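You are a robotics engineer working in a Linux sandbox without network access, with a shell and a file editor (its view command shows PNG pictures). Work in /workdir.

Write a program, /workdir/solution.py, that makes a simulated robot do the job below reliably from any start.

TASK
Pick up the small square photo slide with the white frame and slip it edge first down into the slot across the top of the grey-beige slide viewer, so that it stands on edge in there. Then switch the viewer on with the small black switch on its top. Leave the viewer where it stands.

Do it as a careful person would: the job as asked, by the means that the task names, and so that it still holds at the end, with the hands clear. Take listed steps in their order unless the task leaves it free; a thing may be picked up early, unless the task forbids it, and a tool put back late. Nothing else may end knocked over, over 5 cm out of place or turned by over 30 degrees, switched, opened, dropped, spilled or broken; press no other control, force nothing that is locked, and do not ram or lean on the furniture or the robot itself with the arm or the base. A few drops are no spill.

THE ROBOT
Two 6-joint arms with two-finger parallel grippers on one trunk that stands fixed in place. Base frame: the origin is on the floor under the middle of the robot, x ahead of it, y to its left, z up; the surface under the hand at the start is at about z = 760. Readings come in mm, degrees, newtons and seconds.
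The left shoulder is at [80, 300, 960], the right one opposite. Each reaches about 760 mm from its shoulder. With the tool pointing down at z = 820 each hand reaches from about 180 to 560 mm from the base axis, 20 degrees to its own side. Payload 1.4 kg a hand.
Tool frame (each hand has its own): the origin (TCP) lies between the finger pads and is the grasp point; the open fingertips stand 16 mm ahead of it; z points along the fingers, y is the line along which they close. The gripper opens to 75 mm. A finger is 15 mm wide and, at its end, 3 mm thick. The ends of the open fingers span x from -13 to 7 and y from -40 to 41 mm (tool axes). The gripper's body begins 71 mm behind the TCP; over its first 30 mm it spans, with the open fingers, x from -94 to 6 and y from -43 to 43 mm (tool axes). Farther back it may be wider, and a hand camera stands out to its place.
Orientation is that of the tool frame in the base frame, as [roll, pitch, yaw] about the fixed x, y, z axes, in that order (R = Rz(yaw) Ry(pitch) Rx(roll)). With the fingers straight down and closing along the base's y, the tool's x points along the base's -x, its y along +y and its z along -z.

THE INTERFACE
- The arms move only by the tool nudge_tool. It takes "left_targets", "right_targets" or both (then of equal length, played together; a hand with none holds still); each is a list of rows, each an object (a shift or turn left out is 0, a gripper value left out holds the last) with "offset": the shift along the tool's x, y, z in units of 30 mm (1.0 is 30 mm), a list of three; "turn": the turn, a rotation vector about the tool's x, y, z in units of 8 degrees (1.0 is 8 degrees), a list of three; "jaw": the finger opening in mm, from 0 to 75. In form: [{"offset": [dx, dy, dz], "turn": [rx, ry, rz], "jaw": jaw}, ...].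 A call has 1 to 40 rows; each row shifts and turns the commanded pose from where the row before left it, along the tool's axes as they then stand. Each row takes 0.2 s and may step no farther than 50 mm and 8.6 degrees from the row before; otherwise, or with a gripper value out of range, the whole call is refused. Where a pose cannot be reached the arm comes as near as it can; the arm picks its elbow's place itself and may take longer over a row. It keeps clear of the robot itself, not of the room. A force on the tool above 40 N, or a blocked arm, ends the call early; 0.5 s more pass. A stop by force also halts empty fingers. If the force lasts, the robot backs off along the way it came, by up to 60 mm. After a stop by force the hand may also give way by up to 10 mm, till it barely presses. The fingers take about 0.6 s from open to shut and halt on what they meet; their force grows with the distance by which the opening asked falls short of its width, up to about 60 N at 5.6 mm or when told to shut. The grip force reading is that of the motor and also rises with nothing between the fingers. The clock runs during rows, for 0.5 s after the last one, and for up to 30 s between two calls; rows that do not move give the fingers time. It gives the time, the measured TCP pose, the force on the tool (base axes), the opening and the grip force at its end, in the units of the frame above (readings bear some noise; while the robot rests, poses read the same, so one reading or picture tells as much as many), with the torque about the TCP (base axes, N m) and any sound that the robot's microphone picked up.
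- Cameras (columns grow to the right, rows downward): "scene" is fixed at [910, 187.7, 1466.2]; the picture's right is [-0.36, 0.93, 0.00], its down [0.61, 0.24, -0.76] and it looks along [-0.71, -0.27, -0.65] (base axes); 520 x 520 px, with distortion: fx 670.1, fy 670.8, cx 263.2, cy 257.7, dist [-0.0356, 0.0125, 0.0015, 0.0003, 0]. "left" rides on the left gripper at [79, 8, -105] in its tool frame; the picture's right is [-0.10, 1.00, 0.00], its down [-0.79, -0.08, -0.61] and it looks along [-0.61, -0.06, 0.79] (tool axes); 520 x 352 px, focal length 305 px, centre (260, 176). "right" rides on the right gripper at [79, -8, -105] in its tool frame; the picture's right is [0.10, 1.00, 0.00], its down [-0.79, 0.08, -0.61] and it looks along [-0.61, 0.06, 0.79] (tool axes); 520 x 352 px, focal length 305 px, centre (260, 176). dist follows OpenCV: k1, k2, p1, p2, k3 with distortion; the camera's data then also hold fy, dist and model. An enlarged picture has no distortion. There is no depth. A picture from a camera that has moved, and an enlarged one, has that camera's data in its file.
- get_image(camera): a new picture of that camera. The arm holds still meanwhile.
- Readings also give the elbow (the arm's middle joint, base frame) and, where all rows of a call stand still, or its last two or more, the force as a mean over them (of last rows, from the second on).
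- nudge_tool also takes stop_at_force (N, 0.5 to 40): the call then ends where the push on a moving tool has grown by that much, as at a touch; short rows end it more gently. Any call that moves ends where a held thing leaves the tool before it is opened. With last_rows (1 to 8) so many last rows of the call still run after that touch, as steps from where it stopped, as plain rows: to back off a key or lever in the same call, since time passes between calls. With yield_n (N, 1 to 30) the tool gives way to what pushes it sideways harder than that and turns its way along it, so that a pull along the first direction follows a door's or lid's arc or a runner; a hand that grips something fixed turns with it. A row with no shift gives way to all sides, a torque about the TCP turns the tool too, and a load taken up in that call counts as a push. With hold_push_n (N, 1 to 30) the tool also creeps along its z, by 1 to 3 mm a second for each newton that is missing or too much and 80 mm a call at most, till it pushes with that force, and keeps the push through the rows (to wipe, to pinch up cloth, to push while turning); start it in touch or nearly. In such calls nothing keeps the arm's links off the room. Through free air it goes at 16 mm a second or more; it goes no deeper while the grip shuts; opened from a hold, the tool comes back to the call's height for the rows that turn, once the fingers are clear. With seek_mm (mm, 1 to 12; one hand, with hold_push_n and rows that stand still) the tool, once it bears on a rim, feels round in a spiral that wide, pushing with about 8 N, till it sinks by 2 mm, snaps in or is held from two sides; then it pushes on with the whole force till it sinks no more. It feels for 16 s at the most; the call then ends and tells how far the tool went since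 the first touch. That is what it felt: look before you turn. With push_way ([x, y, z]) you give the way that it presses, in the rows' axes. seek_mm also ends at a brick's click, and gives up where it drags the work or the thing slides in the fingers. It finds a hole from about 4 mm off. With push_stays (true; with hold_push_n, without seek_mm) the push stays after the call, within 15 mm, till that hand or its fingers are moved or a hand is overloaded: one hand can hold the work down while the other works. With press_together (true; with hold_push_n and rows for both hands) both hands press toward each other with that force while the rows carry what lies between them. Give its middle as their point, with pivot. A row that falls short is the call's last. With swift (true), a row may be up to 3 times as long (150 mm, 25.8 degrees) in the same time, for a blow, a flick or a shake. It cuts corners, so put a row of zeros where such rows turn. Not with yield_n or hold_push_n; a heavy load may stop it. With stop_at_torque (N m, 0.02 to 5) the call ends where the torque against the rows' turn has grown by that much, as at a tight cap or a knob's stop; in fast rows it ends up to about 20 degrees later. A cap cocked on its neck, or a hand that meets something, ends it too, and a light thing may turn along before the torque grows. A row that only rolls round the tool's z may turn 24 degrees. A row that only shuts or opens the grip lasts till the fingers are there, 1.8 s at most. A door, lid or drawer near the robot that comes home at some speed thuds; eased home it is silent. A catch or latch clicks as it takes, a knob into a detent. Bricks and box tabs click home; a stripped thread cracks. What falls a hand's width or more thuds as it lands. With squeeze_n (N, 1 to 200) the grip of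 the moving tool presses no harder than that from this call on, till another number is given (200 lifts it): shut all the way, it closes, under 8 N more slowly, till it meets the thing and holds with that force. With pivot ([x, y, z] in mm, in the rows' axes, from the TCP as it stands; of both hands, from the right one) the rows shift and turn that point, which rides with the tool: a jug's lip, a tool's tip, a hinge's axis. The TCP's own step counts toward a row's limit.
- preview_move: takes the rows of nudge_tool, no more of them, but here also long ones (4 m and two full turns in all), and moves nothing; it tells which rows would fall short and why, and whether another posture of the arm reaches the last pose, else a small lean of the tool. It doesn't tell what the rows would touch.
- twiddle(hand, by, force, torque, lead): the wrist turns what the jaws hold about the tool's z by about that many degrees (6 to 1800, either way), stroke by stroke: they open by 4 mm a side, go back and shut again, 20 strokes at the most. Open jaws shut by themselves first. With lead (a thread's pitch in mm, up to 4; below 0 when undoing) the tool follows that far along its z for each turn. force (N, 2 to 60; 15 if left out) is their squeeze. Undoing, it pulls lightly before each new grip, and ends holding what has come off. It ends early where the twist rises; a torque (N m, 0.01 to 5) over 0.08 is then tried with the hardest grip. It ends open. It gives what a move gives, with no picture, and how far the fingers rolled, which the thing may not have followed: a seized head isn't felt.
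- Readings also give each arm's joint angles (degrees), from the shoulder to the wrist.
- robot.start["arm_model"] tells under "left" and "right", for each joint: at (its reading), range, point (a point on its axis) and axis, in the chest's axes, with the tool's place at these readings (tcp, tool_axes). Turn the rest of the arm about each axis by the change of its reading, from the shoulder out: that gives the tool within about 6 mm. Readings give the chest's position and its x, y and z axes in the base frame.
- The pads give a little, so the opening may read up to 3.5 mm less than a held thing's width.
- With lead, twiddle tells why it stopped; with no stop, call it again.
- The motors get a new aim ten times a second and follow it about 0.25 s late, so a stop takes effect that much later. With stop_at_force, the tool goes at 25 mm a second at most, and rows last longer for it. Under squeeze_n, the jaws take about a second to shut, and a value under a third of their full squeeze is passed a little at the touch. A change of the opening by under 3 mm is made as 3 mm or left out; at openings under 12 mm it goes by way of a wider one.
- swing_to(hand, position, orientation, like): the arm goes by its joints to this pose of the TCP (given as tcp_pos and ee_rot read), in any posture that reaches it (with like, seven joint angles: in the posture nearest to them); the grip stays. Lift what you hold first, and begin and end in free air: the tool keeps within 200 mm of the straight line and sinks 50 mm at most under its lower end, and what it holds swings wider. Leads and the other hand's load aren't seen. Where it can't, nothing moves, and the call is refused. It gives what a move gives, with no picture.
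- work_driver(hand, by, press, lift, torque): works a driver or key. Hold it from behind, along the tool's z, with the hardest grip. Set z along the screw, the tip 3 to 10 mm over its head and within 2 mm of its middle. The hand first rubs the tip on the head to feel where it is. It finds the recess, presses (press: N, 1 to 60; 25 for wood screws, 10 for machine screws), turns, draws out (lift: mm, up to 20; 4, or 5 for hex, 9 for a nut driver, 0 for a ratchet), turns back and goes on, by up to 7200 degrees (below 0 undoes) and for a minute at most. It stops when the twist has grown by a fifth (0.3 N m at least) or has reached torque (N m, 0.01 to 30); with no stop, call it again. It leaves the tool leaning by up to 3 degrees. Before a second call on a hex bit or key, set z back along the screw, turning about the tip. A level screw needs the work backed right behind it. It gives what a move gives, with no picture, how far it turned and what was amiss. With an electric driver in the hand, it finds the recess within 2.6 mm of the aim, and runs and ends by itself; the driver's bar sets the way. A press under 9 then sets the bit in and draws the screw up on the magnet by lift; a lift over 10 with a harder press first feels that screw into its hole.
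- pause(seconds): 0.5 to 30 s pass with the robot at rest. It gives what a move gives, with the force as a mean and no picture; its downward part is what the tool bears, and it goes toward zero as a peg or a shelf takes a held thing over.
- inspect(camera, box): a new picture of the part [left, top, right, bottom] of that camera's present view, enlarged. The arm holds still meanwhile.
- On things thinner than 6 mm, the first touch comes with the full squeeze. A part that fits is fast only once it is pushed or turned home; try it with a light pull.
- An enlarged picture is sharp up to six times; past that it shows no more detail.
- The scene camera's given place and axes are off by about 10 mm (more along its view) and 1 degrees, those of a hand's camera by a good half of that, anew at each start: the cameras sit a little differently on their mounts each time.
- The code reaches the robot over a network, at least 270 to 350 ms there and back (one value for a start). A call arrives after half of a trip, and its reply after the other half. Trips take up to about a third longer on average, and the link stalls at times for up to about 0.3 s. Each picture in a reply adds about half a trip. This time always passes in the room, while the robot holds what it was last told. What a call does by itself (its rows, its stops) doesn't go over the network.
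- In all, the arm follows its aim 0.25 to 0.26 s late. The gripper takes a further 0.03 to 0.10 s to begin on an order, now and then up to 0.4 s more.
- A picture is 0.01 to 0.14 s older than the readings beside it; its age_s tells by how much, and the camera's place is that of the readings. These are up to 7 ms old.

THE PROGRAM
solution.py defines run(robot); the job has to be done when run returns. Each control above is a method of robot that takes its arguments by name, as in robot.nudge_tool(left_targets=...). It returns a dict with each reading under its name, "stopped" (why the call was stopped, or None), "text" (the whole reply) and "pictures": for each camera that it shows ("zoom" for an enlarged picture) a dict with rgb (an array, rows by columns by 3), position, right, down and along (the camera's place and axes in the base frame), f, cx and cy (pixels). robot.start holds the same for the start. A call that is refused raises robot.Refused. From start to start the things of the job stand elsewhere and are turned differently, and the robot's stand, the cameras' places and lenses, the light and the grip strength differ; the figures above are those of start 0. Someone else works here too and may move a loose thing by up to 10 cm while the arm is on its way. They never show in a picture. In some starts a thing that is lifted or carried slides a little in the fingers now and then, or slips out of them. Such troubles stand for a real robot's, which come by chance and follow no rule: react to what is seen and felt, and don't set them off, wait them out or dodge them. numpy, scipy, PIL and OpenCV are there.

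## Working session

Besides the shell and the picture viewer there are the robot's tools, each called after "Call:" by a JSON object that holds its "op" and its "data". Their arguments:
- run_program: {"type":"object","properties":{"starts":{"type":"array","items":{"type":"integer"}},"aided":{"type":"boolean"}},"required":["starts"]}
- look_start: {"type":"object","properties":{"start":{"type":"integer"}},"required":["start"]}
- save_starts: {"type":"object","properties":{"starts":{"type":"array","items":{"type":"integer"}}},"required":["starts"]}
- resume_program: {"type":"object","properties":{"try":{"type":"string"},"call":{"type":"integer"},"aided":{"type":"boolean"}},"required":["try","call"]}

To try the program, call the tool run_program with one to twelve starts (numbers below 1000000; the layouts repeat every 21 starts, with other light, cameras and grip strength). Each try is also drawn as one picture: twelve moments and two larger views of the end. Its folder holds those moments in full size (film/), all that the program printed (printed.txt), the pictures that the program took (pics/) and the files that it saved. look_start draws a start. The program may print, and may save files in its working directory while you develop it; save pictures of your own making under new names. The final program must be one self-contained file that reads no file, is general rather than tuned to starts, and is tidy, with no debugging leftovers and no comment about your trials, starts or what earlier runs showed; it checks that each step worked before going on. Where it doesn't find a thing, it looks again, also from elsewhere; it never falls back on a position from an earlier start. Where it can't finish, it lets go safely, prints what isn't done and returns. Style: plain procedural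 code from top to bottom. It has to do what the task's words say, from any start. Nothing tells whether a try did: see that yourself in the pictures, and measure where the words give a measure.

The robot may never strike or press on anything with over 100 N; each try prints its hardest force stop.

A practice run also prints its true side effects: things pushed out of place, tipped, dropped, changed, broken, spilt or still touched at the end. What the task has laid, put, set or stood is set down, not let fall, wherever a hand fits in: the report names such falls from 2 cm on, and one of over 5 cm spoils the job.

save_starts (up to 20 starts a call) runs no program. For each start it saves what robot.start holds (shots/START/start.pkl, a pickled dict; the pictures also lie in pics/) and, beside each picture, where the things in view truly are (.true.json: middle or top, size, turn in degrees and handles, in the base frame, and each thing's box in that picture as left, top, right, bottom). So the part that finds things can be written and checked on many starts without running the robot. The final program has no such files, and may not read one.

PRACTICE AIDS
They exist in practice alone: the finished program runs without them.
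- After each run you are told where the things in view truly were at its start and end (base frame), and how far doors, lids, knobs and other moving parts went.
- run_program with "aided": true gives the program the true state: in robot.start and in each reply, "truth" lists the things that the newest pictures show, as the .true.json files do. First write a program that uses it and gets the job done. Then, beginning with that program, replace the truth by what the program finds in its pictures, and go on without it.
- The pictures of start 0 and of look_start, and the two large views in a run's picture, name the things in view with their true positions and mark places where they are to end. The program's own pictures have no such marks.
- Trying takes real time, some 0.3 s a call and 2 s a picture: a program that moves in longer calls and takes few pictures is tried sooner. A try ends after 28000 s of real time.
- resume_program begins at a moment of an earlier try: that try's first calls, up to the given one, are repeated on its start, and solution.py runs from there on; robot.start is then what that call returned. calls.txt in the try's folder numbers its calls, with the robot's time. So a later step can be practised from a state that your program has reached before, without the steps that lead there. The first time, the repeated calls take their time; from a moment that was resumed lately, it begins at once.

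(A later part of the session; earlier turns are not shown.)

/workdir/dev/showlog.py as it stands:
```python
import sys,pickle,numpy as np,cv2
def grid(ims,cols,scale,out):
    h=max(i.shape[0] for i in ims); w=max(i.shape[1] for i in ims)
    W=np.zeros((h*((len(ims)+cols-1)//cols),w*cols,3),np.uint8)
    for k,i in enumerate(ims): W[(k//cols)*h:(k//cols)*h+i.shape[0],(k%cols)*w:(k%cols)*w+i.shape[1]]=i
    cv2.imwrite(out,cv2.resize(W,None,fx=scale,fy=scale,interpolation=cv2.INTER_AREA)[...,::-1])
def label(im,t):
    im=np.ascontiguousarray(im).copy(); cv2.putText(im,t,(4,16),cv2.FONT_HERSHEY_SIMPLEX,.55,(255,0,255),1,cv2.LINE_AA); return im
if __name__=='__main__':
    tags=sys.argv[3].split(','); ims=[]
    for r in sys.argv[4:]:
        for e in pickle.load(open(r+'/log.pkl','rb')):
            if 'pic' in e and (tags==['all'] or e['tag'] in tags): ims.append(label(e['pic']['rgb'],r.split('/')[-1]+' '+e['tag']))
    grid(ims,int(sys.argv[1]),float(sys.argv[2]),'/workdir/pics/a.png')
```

Call:
{"op": "run_program", "data": {"starts": [0,2,7,8,9,11,13,22,23,16], "aided": true}}

```text
start 0: the program ran to its end; ended at 36 s after 32 calls; force stops 0; side effects: none; picture: runs/011_start0/film.png
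truly, at the start (base frame, mm): photo slide middle [422.0, -151.0, 761.0], turned -104.0 degrees; slide viewer slot top [471.0, 70.0, 782.0], turned 90.0 degrees; slide viewer switch middle [519.0, 95.0, 849.0], turned to -0.0 degrees (shut 0.0, open 24.0); slide viewer middle [493.0, 70.0, 802.0], turned 90.0 degrees; coin middle [640.0, -410.0, 761.0], turned -30.0 degrees; battery tester button middle [670.0, 380.0, 784.0], slid to -0.0 (shut 0.0, open 2.0); rechargeable battery middle [680.0, 320.0, 767.0], turned 90.0 degrees; rechargeable battery middle [680.0, 280.0, 767.0], turned -105.0 degrees; coin middle [680.0, -410.0, 761.0], turned -30.0 degrees; battery tester middle [690.0, 400.0, 773.0], turned -90.0 degrees; counting money jar middle [755.0, -320.0, 830.0], turned -90.0 degrees
truly, at the end (base frame, mm): photo slide middle [452.0, -227.0, 761.0], turned -105.0 degrees; slide viewer slot top [471.0, 70.0, 782.0], turned 90.0 degrees; slide viewer switch middle [519.0, 95.0, 849.0], turned to -0.0 degrees (shut 0.0, open 24.0); slide viewer middle [493.0, 70.0, 802.0], turned 90.0 degrees; battery tester button middle [670.0, 380.0, 784.0], slid to -0.0 (shut 0.0, open 2.0); rechargeable battery middle [680.0, 320.0, 767.0], turned 90.0 degrees; battery tester middle [690.0, 400.0, 773.0], turned -90.0 degrees; rechargeable battery middle [680.0, 280.0, 767.0], turned -105.0 degrees
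truly, parts that move: slide viewer switch turns from 0 (shut) to 24 (open) degrees: -0 at the start, -0 to -0 on the way, -0 at the end; battery tester button slides from 0 (shut) to 2 (open) mm: -0 at the start, -0 to -0 on the way, -0 at the end; money jar lid turns from 0 (shut) to 110 (open) degrees: -0 at the start, -0 to -0 on the way, -0 at the end
unreachable [491.  95. 905.]

start 2: the program ran to its end; ended at 38 s after 32 calls; force stops 0; side effects: none; picture: runs/011_start2/film.png
truly, at the start (base frame, mm): photo slide middle [340.0, 4.0, 761.0], turned 9.0 degrees; slide viewer slot top [421.0, 20.0, 782.0], turned 90.0 degrees; slide viewer switch middle [469.0, 45.0, 849.0], turned to -0.0 degrees (shut 0.0, open 24.0); battery tester button middle [620.0, 330.0, 784.0], slid to -0.0 (shut 0.0, open 2.0); rechargeable battery middle [630.0, 270.0, 767.0], turned 90.0 degrees; rechargeable battery middle [630.0, 230.0, 767.0], turned -105.0 degrees; battery tester middle [640.0, 350.0, 773.0], turned -90.0 degrees; slide viewer middle [443.0, 20.0, 802.0], turned 90.0 degrees; counting money jar middle [705.0, -370.0, 830.0], turned -90.0 degrees; coin middle [585.0, -532.0, 761.0], turned -30.0 degrees; lever nutcracker middle [650.0, 630.0, 794.0], turned -90.0 degrees
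truly, at the end (base frame, mm): photo slide middle [340.0, 4.0, 761.0], turned 9.0 degrees; slide viewer slot top [421.0, 20.0, 782.0], turned 90.0 degrees; slide viewer switch middle [469.0, 45.0, 849.0], turned to -0.0 degrees (shut 0.0, open 24.0); slide viewer middle [443.0, 20.0, 802.0], turned 90.0 degrees; battery tester button middle [620.0, 330.0, 784.0], slid to -0.0 (shut 0.0, open 2.0); battery tester middle [640.0, 350.0, 773.0], turned -90.0 degrees; lantern crank middle [430.0, 710.0, 794.0], turned to 0.0 degrees (shut 0.0, open 360.0); rechargeable battery middle [630.0, 270.0, 767.0], turned 90.0 degrees; rechargeable battery middle [630.0, 230.0, 767.0], turned -105.0 degrees; wind-up lantern middle [430.0, 780.0, 869.0], turned -90.0 degrees
truly, parts that move: slide viewer switch turns from 0 (shut) to 24 (open) degrees: -0 at the start, -0 to -0 on the way, -0 at the end; battery tester button slides from 0 (shut) to 2 (open) mm: -0 at the start, -0 to -0 on the way, -0 at the end; lantern crank turns from 0 (shut) to 360 (open) degrees: 0 at the start, 0 to 0 on the way, 0 at the end

start 7: the program ran to its end; ended at 50 s after 41 calls; force stops 0; side effects: viewer is still touched; picture: runs/011_start7/film.png
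truly, at the start (base frame, mm): photo slide middle [525.0, -153.0, 761.0], turned -54.0 degrees; slide viewer slot top [521.0, 20.0, 782.0], turned 90.0 degrees; slide viewer switch middle [569.0, 45.0, 849.0], turned to -0.0 degrees (shut 0.0, open 24.0); slide viewer middle [543.0, 20.0, 802.0], turned 90.0 degrees; battery tester button middle [720.0, 330.0, 784.0], slid to -0.0 (shut 0.0, open 2.0); rechargeable battery middle [730.0, 270.0, 767.0], turned 90.0 degrees; rechargeable battery middle [730.0, 230.0, 767.0], turned -105.0 degrees; battery tester middle [740.0, 350.0, 773.0], turned -90.0 degrees; coin middle [685.0, -532.0, 761.0], turned -30.0 degrees
truly, at the end (base frame, mm): photo slide middle [525.0, -153.0, 761.0], turned -54.0 degrees; slide viewer slot top [521.0, 20.0, 782.0], turned 90.0 degrees; slide viewer switch middle [569.0, 45.0, 849.0], turned to -0.0 degrees (shut 0.0, open 24.0); slide viewer middle [544.0, 20.0, 802.0], turned 90.0 degrees; rechargeable battery middle [730.0, 230.0, 767.0], turned -105.0 degrees; battery tester button middle [720.0, 330.0, 784.0], slid to -0.0 (shut 0.0, open 2.0)
truly, parts that move: slide viewer switch turns from 0 (shut) to 24 (open) degrees: -0 at the start, -0 to -0 on the way, -0 at the end; battery tester button slides from 0 (shut) to 2 (open) mm: -0 at the start, -0 to -0 on the way, -0 at the end; money jar lid turns from 0 (shut) to 110 (open) degrees: -0 at the start, -0 to -0 on the way, -0 at the end
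unreachable [541.  45. 905.]

start 8: the program ran to its end; ended at 35 s after 30 calls; force stops 0; side effects: none; picture: runs/011_start8/film.png
truly, at the start (base frame, mm): photo slide middle [328.0, -35.0, 761.0], turned -34.0 degrees; slide viewer slot top [421.0, 20.0, 782.0], turned 90.0 degrees; slide viewer switch middle [469.0, 45.0, 849.0], turned to -0.0 degrees (shut 0.0, open 24.0); battery tester button middle [620.0, 330.0, 784.0], slid to -0.0 (shut 0.0, open 2.0); rechargeable battery middle [630.0, 270.0, 767.0], turned 90.0 degrees; rechargeable battery middle [630.0, 230.0, 767.0], turned -105.0 degrees; battery tester middle [640.0, 350.0, 773.0], turned -90.0 degrees; coin middle [590.0, -460.0, 761.0], turned -30.0 degrees; slide viewer middle [443.0, 20.0, 802.0], turned 90.0 degrees; coin middle [595.0, -496.0, 761.0], turned -30.0 degrees; money jar lid middle [699.0, -370.0, 898.0], turned to -0.0 degrees (shut 0.0, open 110.0); counting money jar middle [705.0, -370.0, 830.0], turned -90.0 degrees; coin middle [585.0, -532.0, 761.0], turned -30.0 degrees; coin middle [671.0, -460.0, 761.0], turned -30.0 degrees; money jar zero button middle [730.0, -370.0, 909.0], slid to -0.0 (shut 0.0, open 2.0); coin middle [629.0, -532.0, 761.0], turned -30.0 degrees
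truly, at the end (base frame, mm): photo slide middle [328.0, -35.0, 761.0], turned -34.0 degrees; slide viewer slot top [421.0, 20.0, 782.0], turned 90.0 degrees; slide viewer switch middle [469.0, 45.0, 849.0], turned to -0.0 degrees (shut 0.0, open 24.0); slide viewer middle [443.0, 20.0, 802.0], turned 90.0 degrees; battery tester button middle [620.0, 330.0, 784.0], slid to -0.0 (shut 0.0, open 2.0); battery tester middle [640.0, 350.0, 773.0], turned -90.0 degrees; rechargeable battery middle [630.0, 270.0, 767.0], turned 90.0 degrees; rechargeable battery middle [630.0, 230.0, 767.0], turned -105.0 degrees
truly, parts that move: slide viewer switch turns from 0 (shut) to 24 (open) degrees: -0 at the start, -0 to -0 on the way, -0 at the end; battery tester button slides from 0 (shut) to 2 (open) mm: -0 at the start, -0 to -0 on the way, -0 at the end; money jar lid turns from 0 (shut) to 110 (open) degrees: -0 at the start, -0 to -0 on the way, -0 at the end; money jar zero button slides from 0 (shut) to 2 (open) mm: -0 at the start, -0 to -0 on the way, -0 at the end

start 9: the program crashed; ended at 30 s after 27 calls; force stops 0; side effects: none; picture: runs/011_start9/film.png
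truly, at the start (base frame, mm): photo slide middle [575.0, -154.0, 761.0], turned 59.0 degrees; slide viewer slot top [521.0, 20.0, 782.0], turned 90.0 degrees; slide viewer switch middle [569.0, 45.0, 849.0], turned to -0.0 degrees (shut 0.0, open 24.0); slide viewer middle [543.0, 20.0, 802.0], turned 90.0 degrees; battery tester button middle [720.0, 330.0, 784.0], slid to -0.0 (shut 0.0, open 2.0); rechargeable battery middle [730.0, 270.0, 767.0], turned 90.0 degrees; rechargeable battery middle [730.0, 230.0, 767.0], turned -105.0 degrees; battery tester middle [740.0, 350.0, 773.0], turned -90.0 degrees; lantern crank middle [530.0, 710.0, 794.0], turned to 0.0 degrees (shut 0.0, open 360.0)
truly, at the end (base frame, mm): photo slide middle [575.0, -154.0, 761.0], turned 59.0 degrees; slide viewer slot top [521.0, 20.0, 782.0], turned 90.0 degrees; slide viewer switch middle [569.0, 45.0, 849.0], turned to -0.0 degrees (shut 0.0, open 24.0); slide viewer middle [543.0, 20.0, 802.0], turned 90.0 degrees; lantern crank middle [530.0, 710.0, 794.0], turned to 0.0 degrees (shut 0.0, open 360.0); coin middle [690.0, -460.0, 761.0], turned -30.0 degrees; money jar lid middle [799.0, -370.0, 898.0], turned to -0.0 degrees (shut 0.0, open 110.0); battery tester button middle [720.0, 330.0, 784.0], slid to -0.0 (shut 0.0, open 2.0); coin middle [695.0, -496.0, 761.0], turned -30.0 degrees; coin middle [730.0, -460.0, 761.0], turned -30.0 degrees; counting money jar middle [805.0, -370.0, 830.0], turned -90.0 degrees
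truly, parts that move: slide viewer switch turns from 0 (shut) to 24 (open) degrees: -0 at the start, -0 to -0 on the way, -0 at the end; battery tester button slides from 0 (shut) to 2 (open) mm: -0 at the start, -0 to -0 on the way, -0 at the end; lantern crank turns from 0 (shut) to 360 (open) degrees: 0 at the start, 0 to 0 on the way, 0 at the end; money jar lid turns from 0 (shut) to 110 (open) degrees: -0 at the start, -0 to -0 on the way, -0 at the end
unreachable [541.  45. 905.]
Traceback (most recent call last):
  File "solution.py", line 245, in run
    g=best[1]
      ~~~~^^^
TypeError: 'NoneType' object is not subscriptable

start 11: the program crashed; ended at 27 s after 23 calls; force stops 0; side effects: none; picture: runs/011_start11/film.png
truly, at the start (base frame, mm): photo slide middle [570.0, -67.0, 761.0], turned -106.0 degrees; slide viewer slot top [471.0, 70.0, 782.0], turned 90.0 degrees; slide viewer switch middle [519.0, 95.0, 849.0], turned to -0.0 degrees (shut 0.0, open 24.0); slide viewer middle [493.0, 70.0, 802.0], turned 90.0 degrees; battery tester button middle [670.0, 380.0, 784.0], slid to -0.0 (shut 0.0, open 2.0); rechargeable battery middle [680.0, 320.0, 767.0], turned 90.0 degrees; rechargeable battery middle [680.0, 280.0, 767.0], turned -105.0 degrees; battery tester middle [690.0, 400.0, 773.0], turned -90.0 degrees; money jar lid middle [749.0, -320.0, 898.0], turned to -0.0 degrees (shut 0.0, open 110.0); counting money jar middle [755.0, -320.0, 830.0], turned -90.0 degrees; money jar zero button middle [780.0, -320.0, 909.0], slid to -0.0 (shut 0.0, open 2.0); music box middle [680.0, -630.0, 795.0], turned -90.0 degrees
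truly, at the end (base frame, mm): photo slide middle [570.0, -67.0, 761.0], turned -106.0 degrees; slide viewer slot top [471.0, 70.0, 782.0], turned 90.0 degrees; slide viewer switch middle [519.0, 95.0, 849.0], turned to -0.0 degrees (shut 0.0, open 24.0); slide viewer middle [493.0, 70.0, 802.0], turned 90.0 degrees; coin middle [640.0, -410.0, 761.0], turned -30.0 degrees; money jar lid middle [749.0, -320.0, 898.0], turned to -0.0 degrees (shut 0.0, open 110.0); coin middle [645.0, -446.0, 761.0], turned -30.0 degrees; coin middle [680.0, -410.0, 761.0], turned -30.0 degrees; counting money jar middle [755.0, -320.0, 830.0], turned -90.0 degrees; battery tester button middle [670.0, 380.0, 784.0], slid to -0.0 (shut 0.0, open 2.0); money jar zero button middle [780.0, -320.0, 909.0], slid to -0.0 (shut 0.0, open 2.0); coin middle [635.0, -482.0, 761.0], turned -30.0 degrees; coin middle [688.0, -446.0, 761.0], turned -30.0 degrees; rechargeable battery middle [680.0, 320.0, 767.0], turned 90.0 degrees; battery tester middle [690.0, 400.0, 773.0], turned -90.0 degrees; coin middle [721.0, -410.0, 761.0], turned -30.0 degrees
truly, parts that move: slide viewer switch turns from 0 (shut) to 24 (open) degrees: -0 at the start, -0 to -0 on the way, -0 at the end; battery tester button slides from 0 (shut) to 2 (open) mm: -0 at the start, -0 to -0 on the way, -0 at the end; money jar lid turns from 0 (shut) to 110 (open) degrees: -0 at the start, -0 to -0 on the way, -0 at the end; money jar zero button slides from 0 (shut) to 2 (open) mm: -0 at the start, -0 to -0 on the way, -0 at the end
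unreachable [491.  95. 905.]
Traceback (most recent call last):
  File "solution.py", line 245, in run
    g=best[1]
      ~~~~^^^
TypeError: 'NoneType' object is not subscriptable

start 13: the program ran to its end; ended at 46 s after 35 calls; force stops 0; side effects: none; picture: runs/011_start13/film.png
truly, at the start (base frame, mm): photo slide middle [515.0, -133.0, 761.0], turned 155.0 degrees; slide viewer switch middle [469.0, 45.0, 849.0], turned to -0.0 degrees (shut 0.0, open 24.0); battery tester button middle [620.0, 330.0, 784.0], slid to -0.0 (shut 0.0, open 2.0); rechargeable battery middle [630.0, 270.0, 767.0], turned 90.0 degrees; rechargeable battery middle [630.0, 230.0, 767.0], turned -105.0 degrees; battery tester middle [640.0, 350.0, 773.0], turned -90.0 degrees; coin middle [590.0, -460.0, 761.0], turned -30.0 degrees; slide viewer middle [443.0, 20.0, 802.0], turned 90.0 degrees; coin middle [595.0, -496.0, 761.0], turned -30.0 degrees; coin middle [630.0, -460.0, 761.0], turned -30.0 degrees; money jar lid middle [699.0, -370.0, 898.0], turned to -0.0 degrees (shut 0.0, open 110.0); counting money jar middle [705.0, -370.0, 830.0], turned -90.0 degrees; coin middle [585.0, -532.0, 761.0], turned -30.0 degrees; coin middle [638.0, -496.0, 761.0], turned -30.0 degrees; coin middle [671.0, -460.0, 761.0], turned -30.0 degrees; coin middle [629.0, -532.0, 761.0], turned -30.0 degrees
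truly, at the end (base frame, mm): photo slide middle [515.0, -133.0, 761.0], turned 155.0 degrees; slide viewer slot top [421.0, 20.0, 782.0], turned 90.0 degrees; slide viewer switch middle [469.0, 45.0, 849.0], turned to -0.0 degrees (shut 0.0, open 24.0); slide viewer middle [443.0, 20.0, 802.0], turned 90.0 degrees; counting money jar middle [705.0, -370.0, 830.0], turned -90.0 degrees; money jar lid middle [699.0, -370.0, 898.0], turned to -0.0 degrees (shut 0.0, open 110.0); coin middle [590.0, -460.0, 761.0], turned -30.0 degrees; coin middle [630.0, -460.0, 761.0], turned -30.0 degrees; battery tester button middle [620.0, 330.0, 784.0], slid to -0.0 (shut 0.0, open 2.0); teaspoon middle [850.0, -248.0, 763.0], turned -82.0 degrees; coin middle [671.0, -460.0, 761.0], turned -30.0 degrees; rechargeable battery middle [630.0, 230.0, 767.0], turned -105.0 degrees; battery tester middle [640.0, 350.0, 773.0], turned -90.0 degrees; coin middle [595.0, -496.0, 761.0], turned -30.0 degrees; rechargeable battery middle [630.0, 270.0, 767.0], turned 90.0 degrees; coin middle [638.0, -496.0, 761.0], turned -30.0 degrees
truly, parts that move: slide viewer switch turns from 0 (shut) to 24 (open) degrees: -0 at the start, -0 to -0 on the way, -0 at the end; battery tester button slides from 0 (shut) to 2 (open) mm: -0 at the start, -0 to -0 on the way, -0 at the end; money jar lid turns from 0 (shut) to 110 (open) degrees: -0 at the start, -0 to -0 on the way, -0 at the end

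start 22: the program ran to its end; ended at 41 s after 34 calls; force stops 0; side effects: none; picture: runs/011_start22/film.png
truly, at the start (base frame, mm): photo slide middle [462.0, -241.0, 761.0], turned -22.0 degrees; slide viewer switch middle [519.0, 45.0, 849.0], turned to -0.0 degrees (shut 0.0, open 24.0); battery tester button middle [670.0, 330.0, 784.0], slid to -0.0 (shut 0.0, open 2.0); rechargeable battery middle [680.0, 270.0, 767.0], turned 90.0 degrees; slide viewer middle [493.0, 20.0, 802.0], turned 90.0 degrees; coin middle [640.0, -460.0, 761.0], turned -30.0 degrees; rechargeable battery middle [680.0, 230.0, 767.0], turned -105.0 degrees; battery tester middle [690.0, 350.0, 773.0], turned -90.0 degrees; coin middle [645.0, -496.0, 761.0], turned -30.0 degrees; coin middle [680.0, -460.0, 761.0], turned -30.0 degrees; coin middle [635.0, -532.0, 761.0], turned -30.0 degrees; money jar lid middle [749.0, -370.0, 898.0], turned to -0.0 degrees (shut 0.0, open 110.0); tin of metal polish middle [460.0, -640.0, 771.0], turned -90.0 degrees; counting money jar middle [755.0, -370.0, 830.0], turned -90.0 degrees; coin middle [688.0, -496.0, 761.0], turned -30.0 degrees; coin middle [721.0, -460.0, 761.0], turned -30.0 degrees
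truly, at the end (base frame, mm): photo slide middle [462.0, -241.0, 761.0], turned -22.0 degrees; slide viewer switch middle [519.0, 45.0, 849.0], turned to -0.0 degrees (shut 0.0, open 24.0); coin middle [640.0, -460.0, 761.0], turned -30.0 degrees; slide viewer middle [493.0, 20.0, 802.0], turned 90.0 degrees; coin middle [680.0, -460.0, 761.0], turned -30.0 degrees; coin middle [645.0, -496.0, 761.0], turned -30.0 degrees; counting money jar middle [755.0, -370.0, 830.0], turned -90.0 degrees; money jar lid middle [749.0, -370.0, 898.0], turned to -0.0 degrees (shut 0.0, open 110.0); coin middle [635.0, -532.0, 761.0], turned -30.0 degrees; coin middle [688.0, -496.0, 761.0], turned -30.0 degrees; coin middle [721.0, -460.0, 761.0], turned -30.0 degrees; coin middle [679.0, -532.0, 761.0], turned -30.0 degrees; coin middle [730.0, -496.0, 761.0], turned -30.0 degrees; tin of metal polish middle [460.0, -640.0, 771.0], turned -90.0 degrees; coin middle [722.0, -532.0, 761.0], turned -30.0 degrees; battery tester button middle [670.0, 330.0, 784.0], slid to -0.0 (shut 0.0, open 2.0)
truly, parts that move: slide viewer switch turns from 0 (shut) to 24 (open) degrees: -0 at the start, -0 to -0 on the way, -0 at the end; battery tester button slides from 0 (shut) to 2 (open) mm: -0 at the start, -0 to -0 on the way, -0 at the end; money jar lid turns from 0 (shut) to 110 (open) degrees: -0 at the start, -0 to -0 on the way, -0 at the end

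start 23: the program ran to its end; ended at 38 s after 31 calls; force stops 0; side effects: none; picture: runs/011_start23/film.png
truly, at the start (base frame, mm): photo slide middle [340.0, 4.0, 761.0], turned 9.0 degrees; slide viewer slot top [421.0, 20.0, 782.0], turned 90.0 degrees; slide viewer switch middle [469.0, 45.0, 849.0], turned to -0.0 degrees (shut 0.0, open 24.0); battery tester button middle [620.0, 330.0, 784.0], slid to -0.0 (shut 0.0, open 2.0); rechargeable battery middle [630.0, 270.0, 767.0], turned 90.0 degrees; rechargeable battery middle [630.0, 230.0, 767.0], turned -105.0 degrees; battery tester middle [640.0, 350.0, 773.0], turned -90.0 degrees; slide viewer middle [443.0, 20.0, 802.0], turned 90.0 degrees; counting money jar middle [705.0, -370.0, 830.0], turned -90.0 degrees; coin middle [585.0, -532.0, 761.0], turned -30.0 degrees; lever nutcracker middle [650.0, 630.0, 794.0], turned -90.0 degrees
truly, at the end (base frame, mm): photo slide middle [340.0, 4.0, 761.0], turned 9.0 degrees; slide viewer slot top [421.0, 20.0, 782.0], turned 90.0 degrees; slide viewer switch middle [469.0, 45.0, 849.0], turned to -0.0 degrees (shut 0.0, open 24.0); slide viewer middle [443.0, 20.0, 802.0], turned 90.0 degrees; battery tester button middle [620.0, 330.0, 784.0], slid to -0.0 (shut 0.0, open 2.0); battery tester middle [640.0, 350.0, 773.0], turned -90.0 degrees; lantern crank middle [430.0, 710.0, 794.0], turned to 0.0 degrees (shut 0.0, open 360.0); rechargeable battery middle [630.0, 270.0, 767.0], turned 90.0 degrees; rechargeable battery middle [630.0, 230.0, 767.0], turned -105.0 degrees; lantern switch middle [381.0, 780.0, 809.0], turned to -0.0 degrees (shut 0.0, open 24.0); wind-up lantern middle [430.0, 780.0, 869.0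], turned -90.0 degrees
truly, parts that move: slide viewer switch turns from 0 (shut) to 24 (open) degrees: -0 at the start, -0 to -0 on the way, -0 at the end; battery tester button slides from 0 (shut) to 2 (open) mm: -0 at the start, -0 to -0 on the way, -0 at the end; lantern switch turns from 0 (shut) to 24 (open) degrees: -0 at the start, -0 to -0 on the way, -0 at the end; money jar lid turns from 0 (shut) to 110 (open) degrees: -0 at the start, -0 to -0 on the way, -0 at the end; lantern crank turns from 0 (shut) to 360 (open) degrees: 0 at the start, 0 to 0 on the way, 0 at the end

start 16: the program ran to its end; ended at 47 s after 35 calls; force stops 1, the hardest at 40 N; side effects: viewer is still touched; picture: runs/011_start16/film.png
truly, at the start (base frame, mm): photo slide middle [445.0, -205.0, 761.0], turned -179.0 degrees; slide viewer slot top [471.0, -30.0, 782.0], turned 90.0 degrees; slide viewer switch middle [519.0, -5.0, 849.0], turned to -0.0 degrees (shut 0.0, open 24.0); battery tester button middle [670.0, 280.0, 784.0], slid to -0.0 (shut 0.0, open 2.0); slide viewer middle [493.0, -30.0, 802.0], turned 90.0 degrees; battery tester middle [690.0, 300.0, 773.0], turned -90.0 degrees; rechargeable battery middle [680.0, 220.0, 767.0], turned 90.0 degrees; rechargeable battery middle [680.0, 180.0, 767.0], turned -105.0 degrees; coin middle [640.0, -510.0, 761.0], turned -30.0 degrees; coin middle [645.0, -546.0, 761.0], turned -30.0 degrees; money jar lid middle [749.0, -420.0, 898.0], turned to -0.0 degrees (shut 0.0, open 110.0); coin middle [680.0, -510.0, 761.0], turned -30.0 degrees; counting money jar middle [755.0, -420.0, 830.0], turned -90.0 degrees; coin middle [635.0, -582.0, 761.0], turned -30.0 degrees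; coin middle [688.0, -546.0, 761.0], turned -30.0 degrees; money jar zero button middle [780.0, -420.0, 909.0], slid to -0.0 (shut 0.0, open 2.0)
truly, at the end (base frame, mm): photo slide middle [445.0, -205.0, 761.0], turned -179.0 degrees; slide viewer slot top [488.0, -24.0, 782.0], turned 90.0 degrees; slide viewer switch middle [536.0, 1.0, 849.0], turned to -0.0 degrees (shut 0.0, open 24.0); slide viewer middle [510.0, -24.0, 802.0], turned 90.0 degrees; counting money jar middle [755.0, -420.0, 830.0], turned -90.0 degrees; money jar lid middle [749.0, -420.0, 898.0], turned to -0.0 degrees (shut 0.0, open 110.0); coin middle [640.0, -510.0, 761.0], turned -30.0 degrees; money jar zero button middle [780.0, -420.0, 909.0], slid to -0.0 (shut 0.0, open 2.0); coin middle [680.0, -510.0, 761.0], turned -30.0 degrees; battery tester button middle [670.0, 280.0, 784.0], slid to -0.0 (shut 0.0, open 2.0); coin middle [645.0, -546.0, 761.0], turned -30.0 degrees; battery tester middle [690.0, 300.0, 773.0], turned -90.0 degrees; coin middle [721.0, -510.0, 761.0], turned -30.0 degrees; rechargeable battery middle [680.0, 180.0, 767.0], turned -105.0 degrees; coin middle [688.0, -546.0, 761.0], turned -30.0 degrees; rechargeable battery middle [680.0, 220.0, 767.0], turned 90.0 degrees
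truly, parts that move: slide viewer switch turns from 0 (shut) to 24 (open) degrees: -0 at the start, -0 to -0 on the way, -0 at the end; battery tester button slides from 0 (shut) to 2 (open) mm: -0 at the start, -0 to -0 on the way, -0 at the end; money jar lid turns from 0 (shut) to 110 (open) degrees: -0 at the start, -0 to -0 on the way, -0 at the end; money jar zero button slides from 0 (shut) to 2 (open) mm: -0 at the start, -0 to -0 on the way, -0 at the end
```

```bash
cd /workdir; cat > dev/p2_vision.py <<'EOF'


# ---------------------------------------------------------------- pictures

def project(picture, points):
    """Pixels of points given in the camera's frame."""
    depth = np.maximum(points[..., 2:], 1e-3)
    return points[..., :2] / depth * picture["f"] + [picture["cx"] - 0.5, picture["cy"] - 0.5]


def rays(picture, pixels):
    flat = (np.asarray(pixels, float) - [picture["cx"] - 0.5, picture["cy"] - 0.5]) / picture["f"]
    return np.concatenate([flat, np.ones_like(flat[..., :1])], axis=-1)


def sample(image, pixels):
    """Colours at these pixels; not a number outside the picture."""
    flat = np.clip(pixels, -9, 9999).reshape(-1, pixels.shape[-2], 2).astype(np.float32)
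    colours = cv2.remap(image, flat, None, cv2.INTER_LINEAR, borderValue=[np.nan] * 3)
    return colours.reshape(pixels.shape[:-1] + image.shape[2:])


def finger_tips(picture):
    """Pixels of the two fingers' outermost corners, dark against the table."""
    grey = cv2.GaussianBlur(picture["rgb"].max(axis=2).astype(np.float32), (0, 0), 0.8)
    tips, half = [], grey.shape[1] // 2
    for left in (0, half):
        part = grey[:, left:left + half]
        level = np.percentile(part[-40:], 15), np.percentile(part[:half // 2], 50)
        for _ in range(2):
            count, labels, stats, _ = cv2.connectedComponentsWithStats(np.uint8(part < np.mean(level)))
            area = np.bincount(labels[-1], minlength=count)[1:]
            if not area.any():
                return None
            rows, columns = np.nonzero(labels == area.argmax() + 1)
            top = rows < rows.min() + 6
            row, column = rows[top].mean(), columns[top].mean()
            near = part[max(int(row) - 12, 0):int(row) + 24, max(int(column) - 16, 0):int(column) + 16]
            level = np.percentile(near, [5, 70])
        tips.append([column + left, row])
    return np.array(tips)
EOF
cat > dev/common.py <<'EOF'
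import pickle,glob,types,sys,time
exec(open('/workdir/dev/p1_motion.py').read()); exec(open('/workdir/dev/p2_vision.py').read())
from showlog import grid,label
np.set_printoptions(precision=2,suppress=True,linewidth=200)
def logs(pat):
    for r in sorted(glob.glob('/workdir/runs/'+pat+'/log.pkl')): yield r.split('/')[-2], pickle.load(open(r,'rb'))
EOF
cd dev; cat > t7.py <<'EOF'
exec(open('common.py').read())
ims=[];P=[]
for name,L in list(logs('008*'))+list(logs('011*')):
    for e in L:
        if e['tag']=='tips':
            t=finger_tips(e['pic']); im=e['pic']['rgb'].copy()
            for p in t: cv2.circle(im,tuple(np.round(p*16).astype(int)),32,(255,0,0),1,cv2.LINE_AA,4)
            ims.append(im[40:200])
            r=rays(e['pic'],t)@e['eye'][:3,:3].T; o=e['eye'][:3,3]
            pts=o+r*((15.5-o[2])/r[:,2:])
            P.append(pts); print(name,e['hand'],e['jaw'],pts.ravel(),e['eye'][:3,3],e['pic']['f'],e['pic']['cx'],e['pic']['cy'])
print(np.mean(P,0),np.std(P,0))
grid(ims[:12],3,1,'../pics/a.png')
EOF
python3 t7.py
```

```text
008_start18 left 75.0 [  6.83 -38.99  15.5  -82.71  15.44  15.5 ] [  79.63    7.61 -105.4 ] 610.3 260.0 176.0
008_start18 right 75.0 [  6.74 -33.07  15.5    5.9   36.46  15.5 ] [  77.19   -7.27 -101.52] 610.3 260.0 176.0
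008_start24 left 74.9 [  4.38 -39.1   15.5    4.47  41.35  15.5 ] [  79.75    7.73 -105.23] 610.3 260.0 176.0
008_start24 right 74.9 [  5.15 -35.96  15.5    4.35  35.81  15.5 ] [  78.72   -7.35 -104.1 ] 610.3 260.0 176.0
011_start0 left 75.0 [ 10.22 -36.91  15.5   10.2   36.07  15.5 ] [  80.06    7.73 -104.9 ] 610.3 260.0 176.0
011_start0 right 75.0 [  9.35 -45.25  15.5    9.34  36.8   15.5 ] [  79.03   -6.97 -104.13] 610.3 260.0 176.0
011_start13 left 75.0 [  6.48 -41.75  15.5    6.09  34.91  15.5 ] [  79.57    7.62 -105.39] 610.3 260.0 176.0
011_start13 right 75.0 [  8.19 -36.86  15.5    8.    36.71  15.5 ] [  78.93   -7.31 -104.38] 610.3 260.0 176.0
011_start16 left 75.0 [  2.6  -34.14  15.5    2.36  42.49  15.5 ] [  79.55    7.65 -105.36] 610.3 260.0 176.0
011_start16 right 75.0 [  3.54 -39.34  15.5    3.67  37.38  15.5 ] [  78.83   -7.38 -103.84] 610.3 260.0 176.0
011_start2 left 75.1 [  0.54 -38.35  15.5    0.    31.77  15.5 ] [ 75.53   7.2  -99.68] 610.3 260.0 176.0
011_start2 right 75.1 [  1.47 -41.93  15.5    1.13  45.67  15.5 ] [  78.94   -7.44 -104.1 ] 610.3 260.0 176.0
011_start22 left 74.9 [  4.09 -36.37  15.5    3.08  41.06  15.5 ] [  79.78    7.57 -105.05] 610.3 260.0 176.0
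011_start22 right 74.9 [  4.25 -37.27  15.5    3.79  41.89  15.5 ] [  78.97   -7.27 -104.09] 610.3 260.0 176.0
011_start23 left 75.0 [  6.04 -46.05  15.5    6.54  38.05  15.5 ] [  79.5     7.64 -105.23] 610.3 260.0 176.0
011_start23 right 75.0 [  3.62 -46.32  15.5    2.98  27.04  15.5 ] [  79.24   -7.45 -104.22] 610.3 260.0 176.0
011_start7 left 75.0 [  4.56 -38.09  15.5    4.87  41.31  15.5 ] [  79.97    7.51 -105.2 ] 610.3 260.0 176.0
011_start7 right 75.0 [  2.51 -33.08  15.5    2.3   38.48  15.5 ] [  78.04   -7.16 -103.03] 610.3 260.0 176.0
011_start8 left 75.0 [  4.03 -36.6   15.5    3.68  39.11  15.5 ] [  79.78    7.83 -105.29] 610.3 260.0 176.0
011_start8 right 75.0 [  3.58 -36.16  15.5    3.17  43.79  15.5 ] [  79.02   -7.05 -104.4 ] 610.3 260.0 176.0
[[  4.91 -38.58  15.5 ]
 [  0.16  37.08  15.5 ]] [[ 2.44  3.82  0.  ]
 [19.18  6.46  0.  ]]
```

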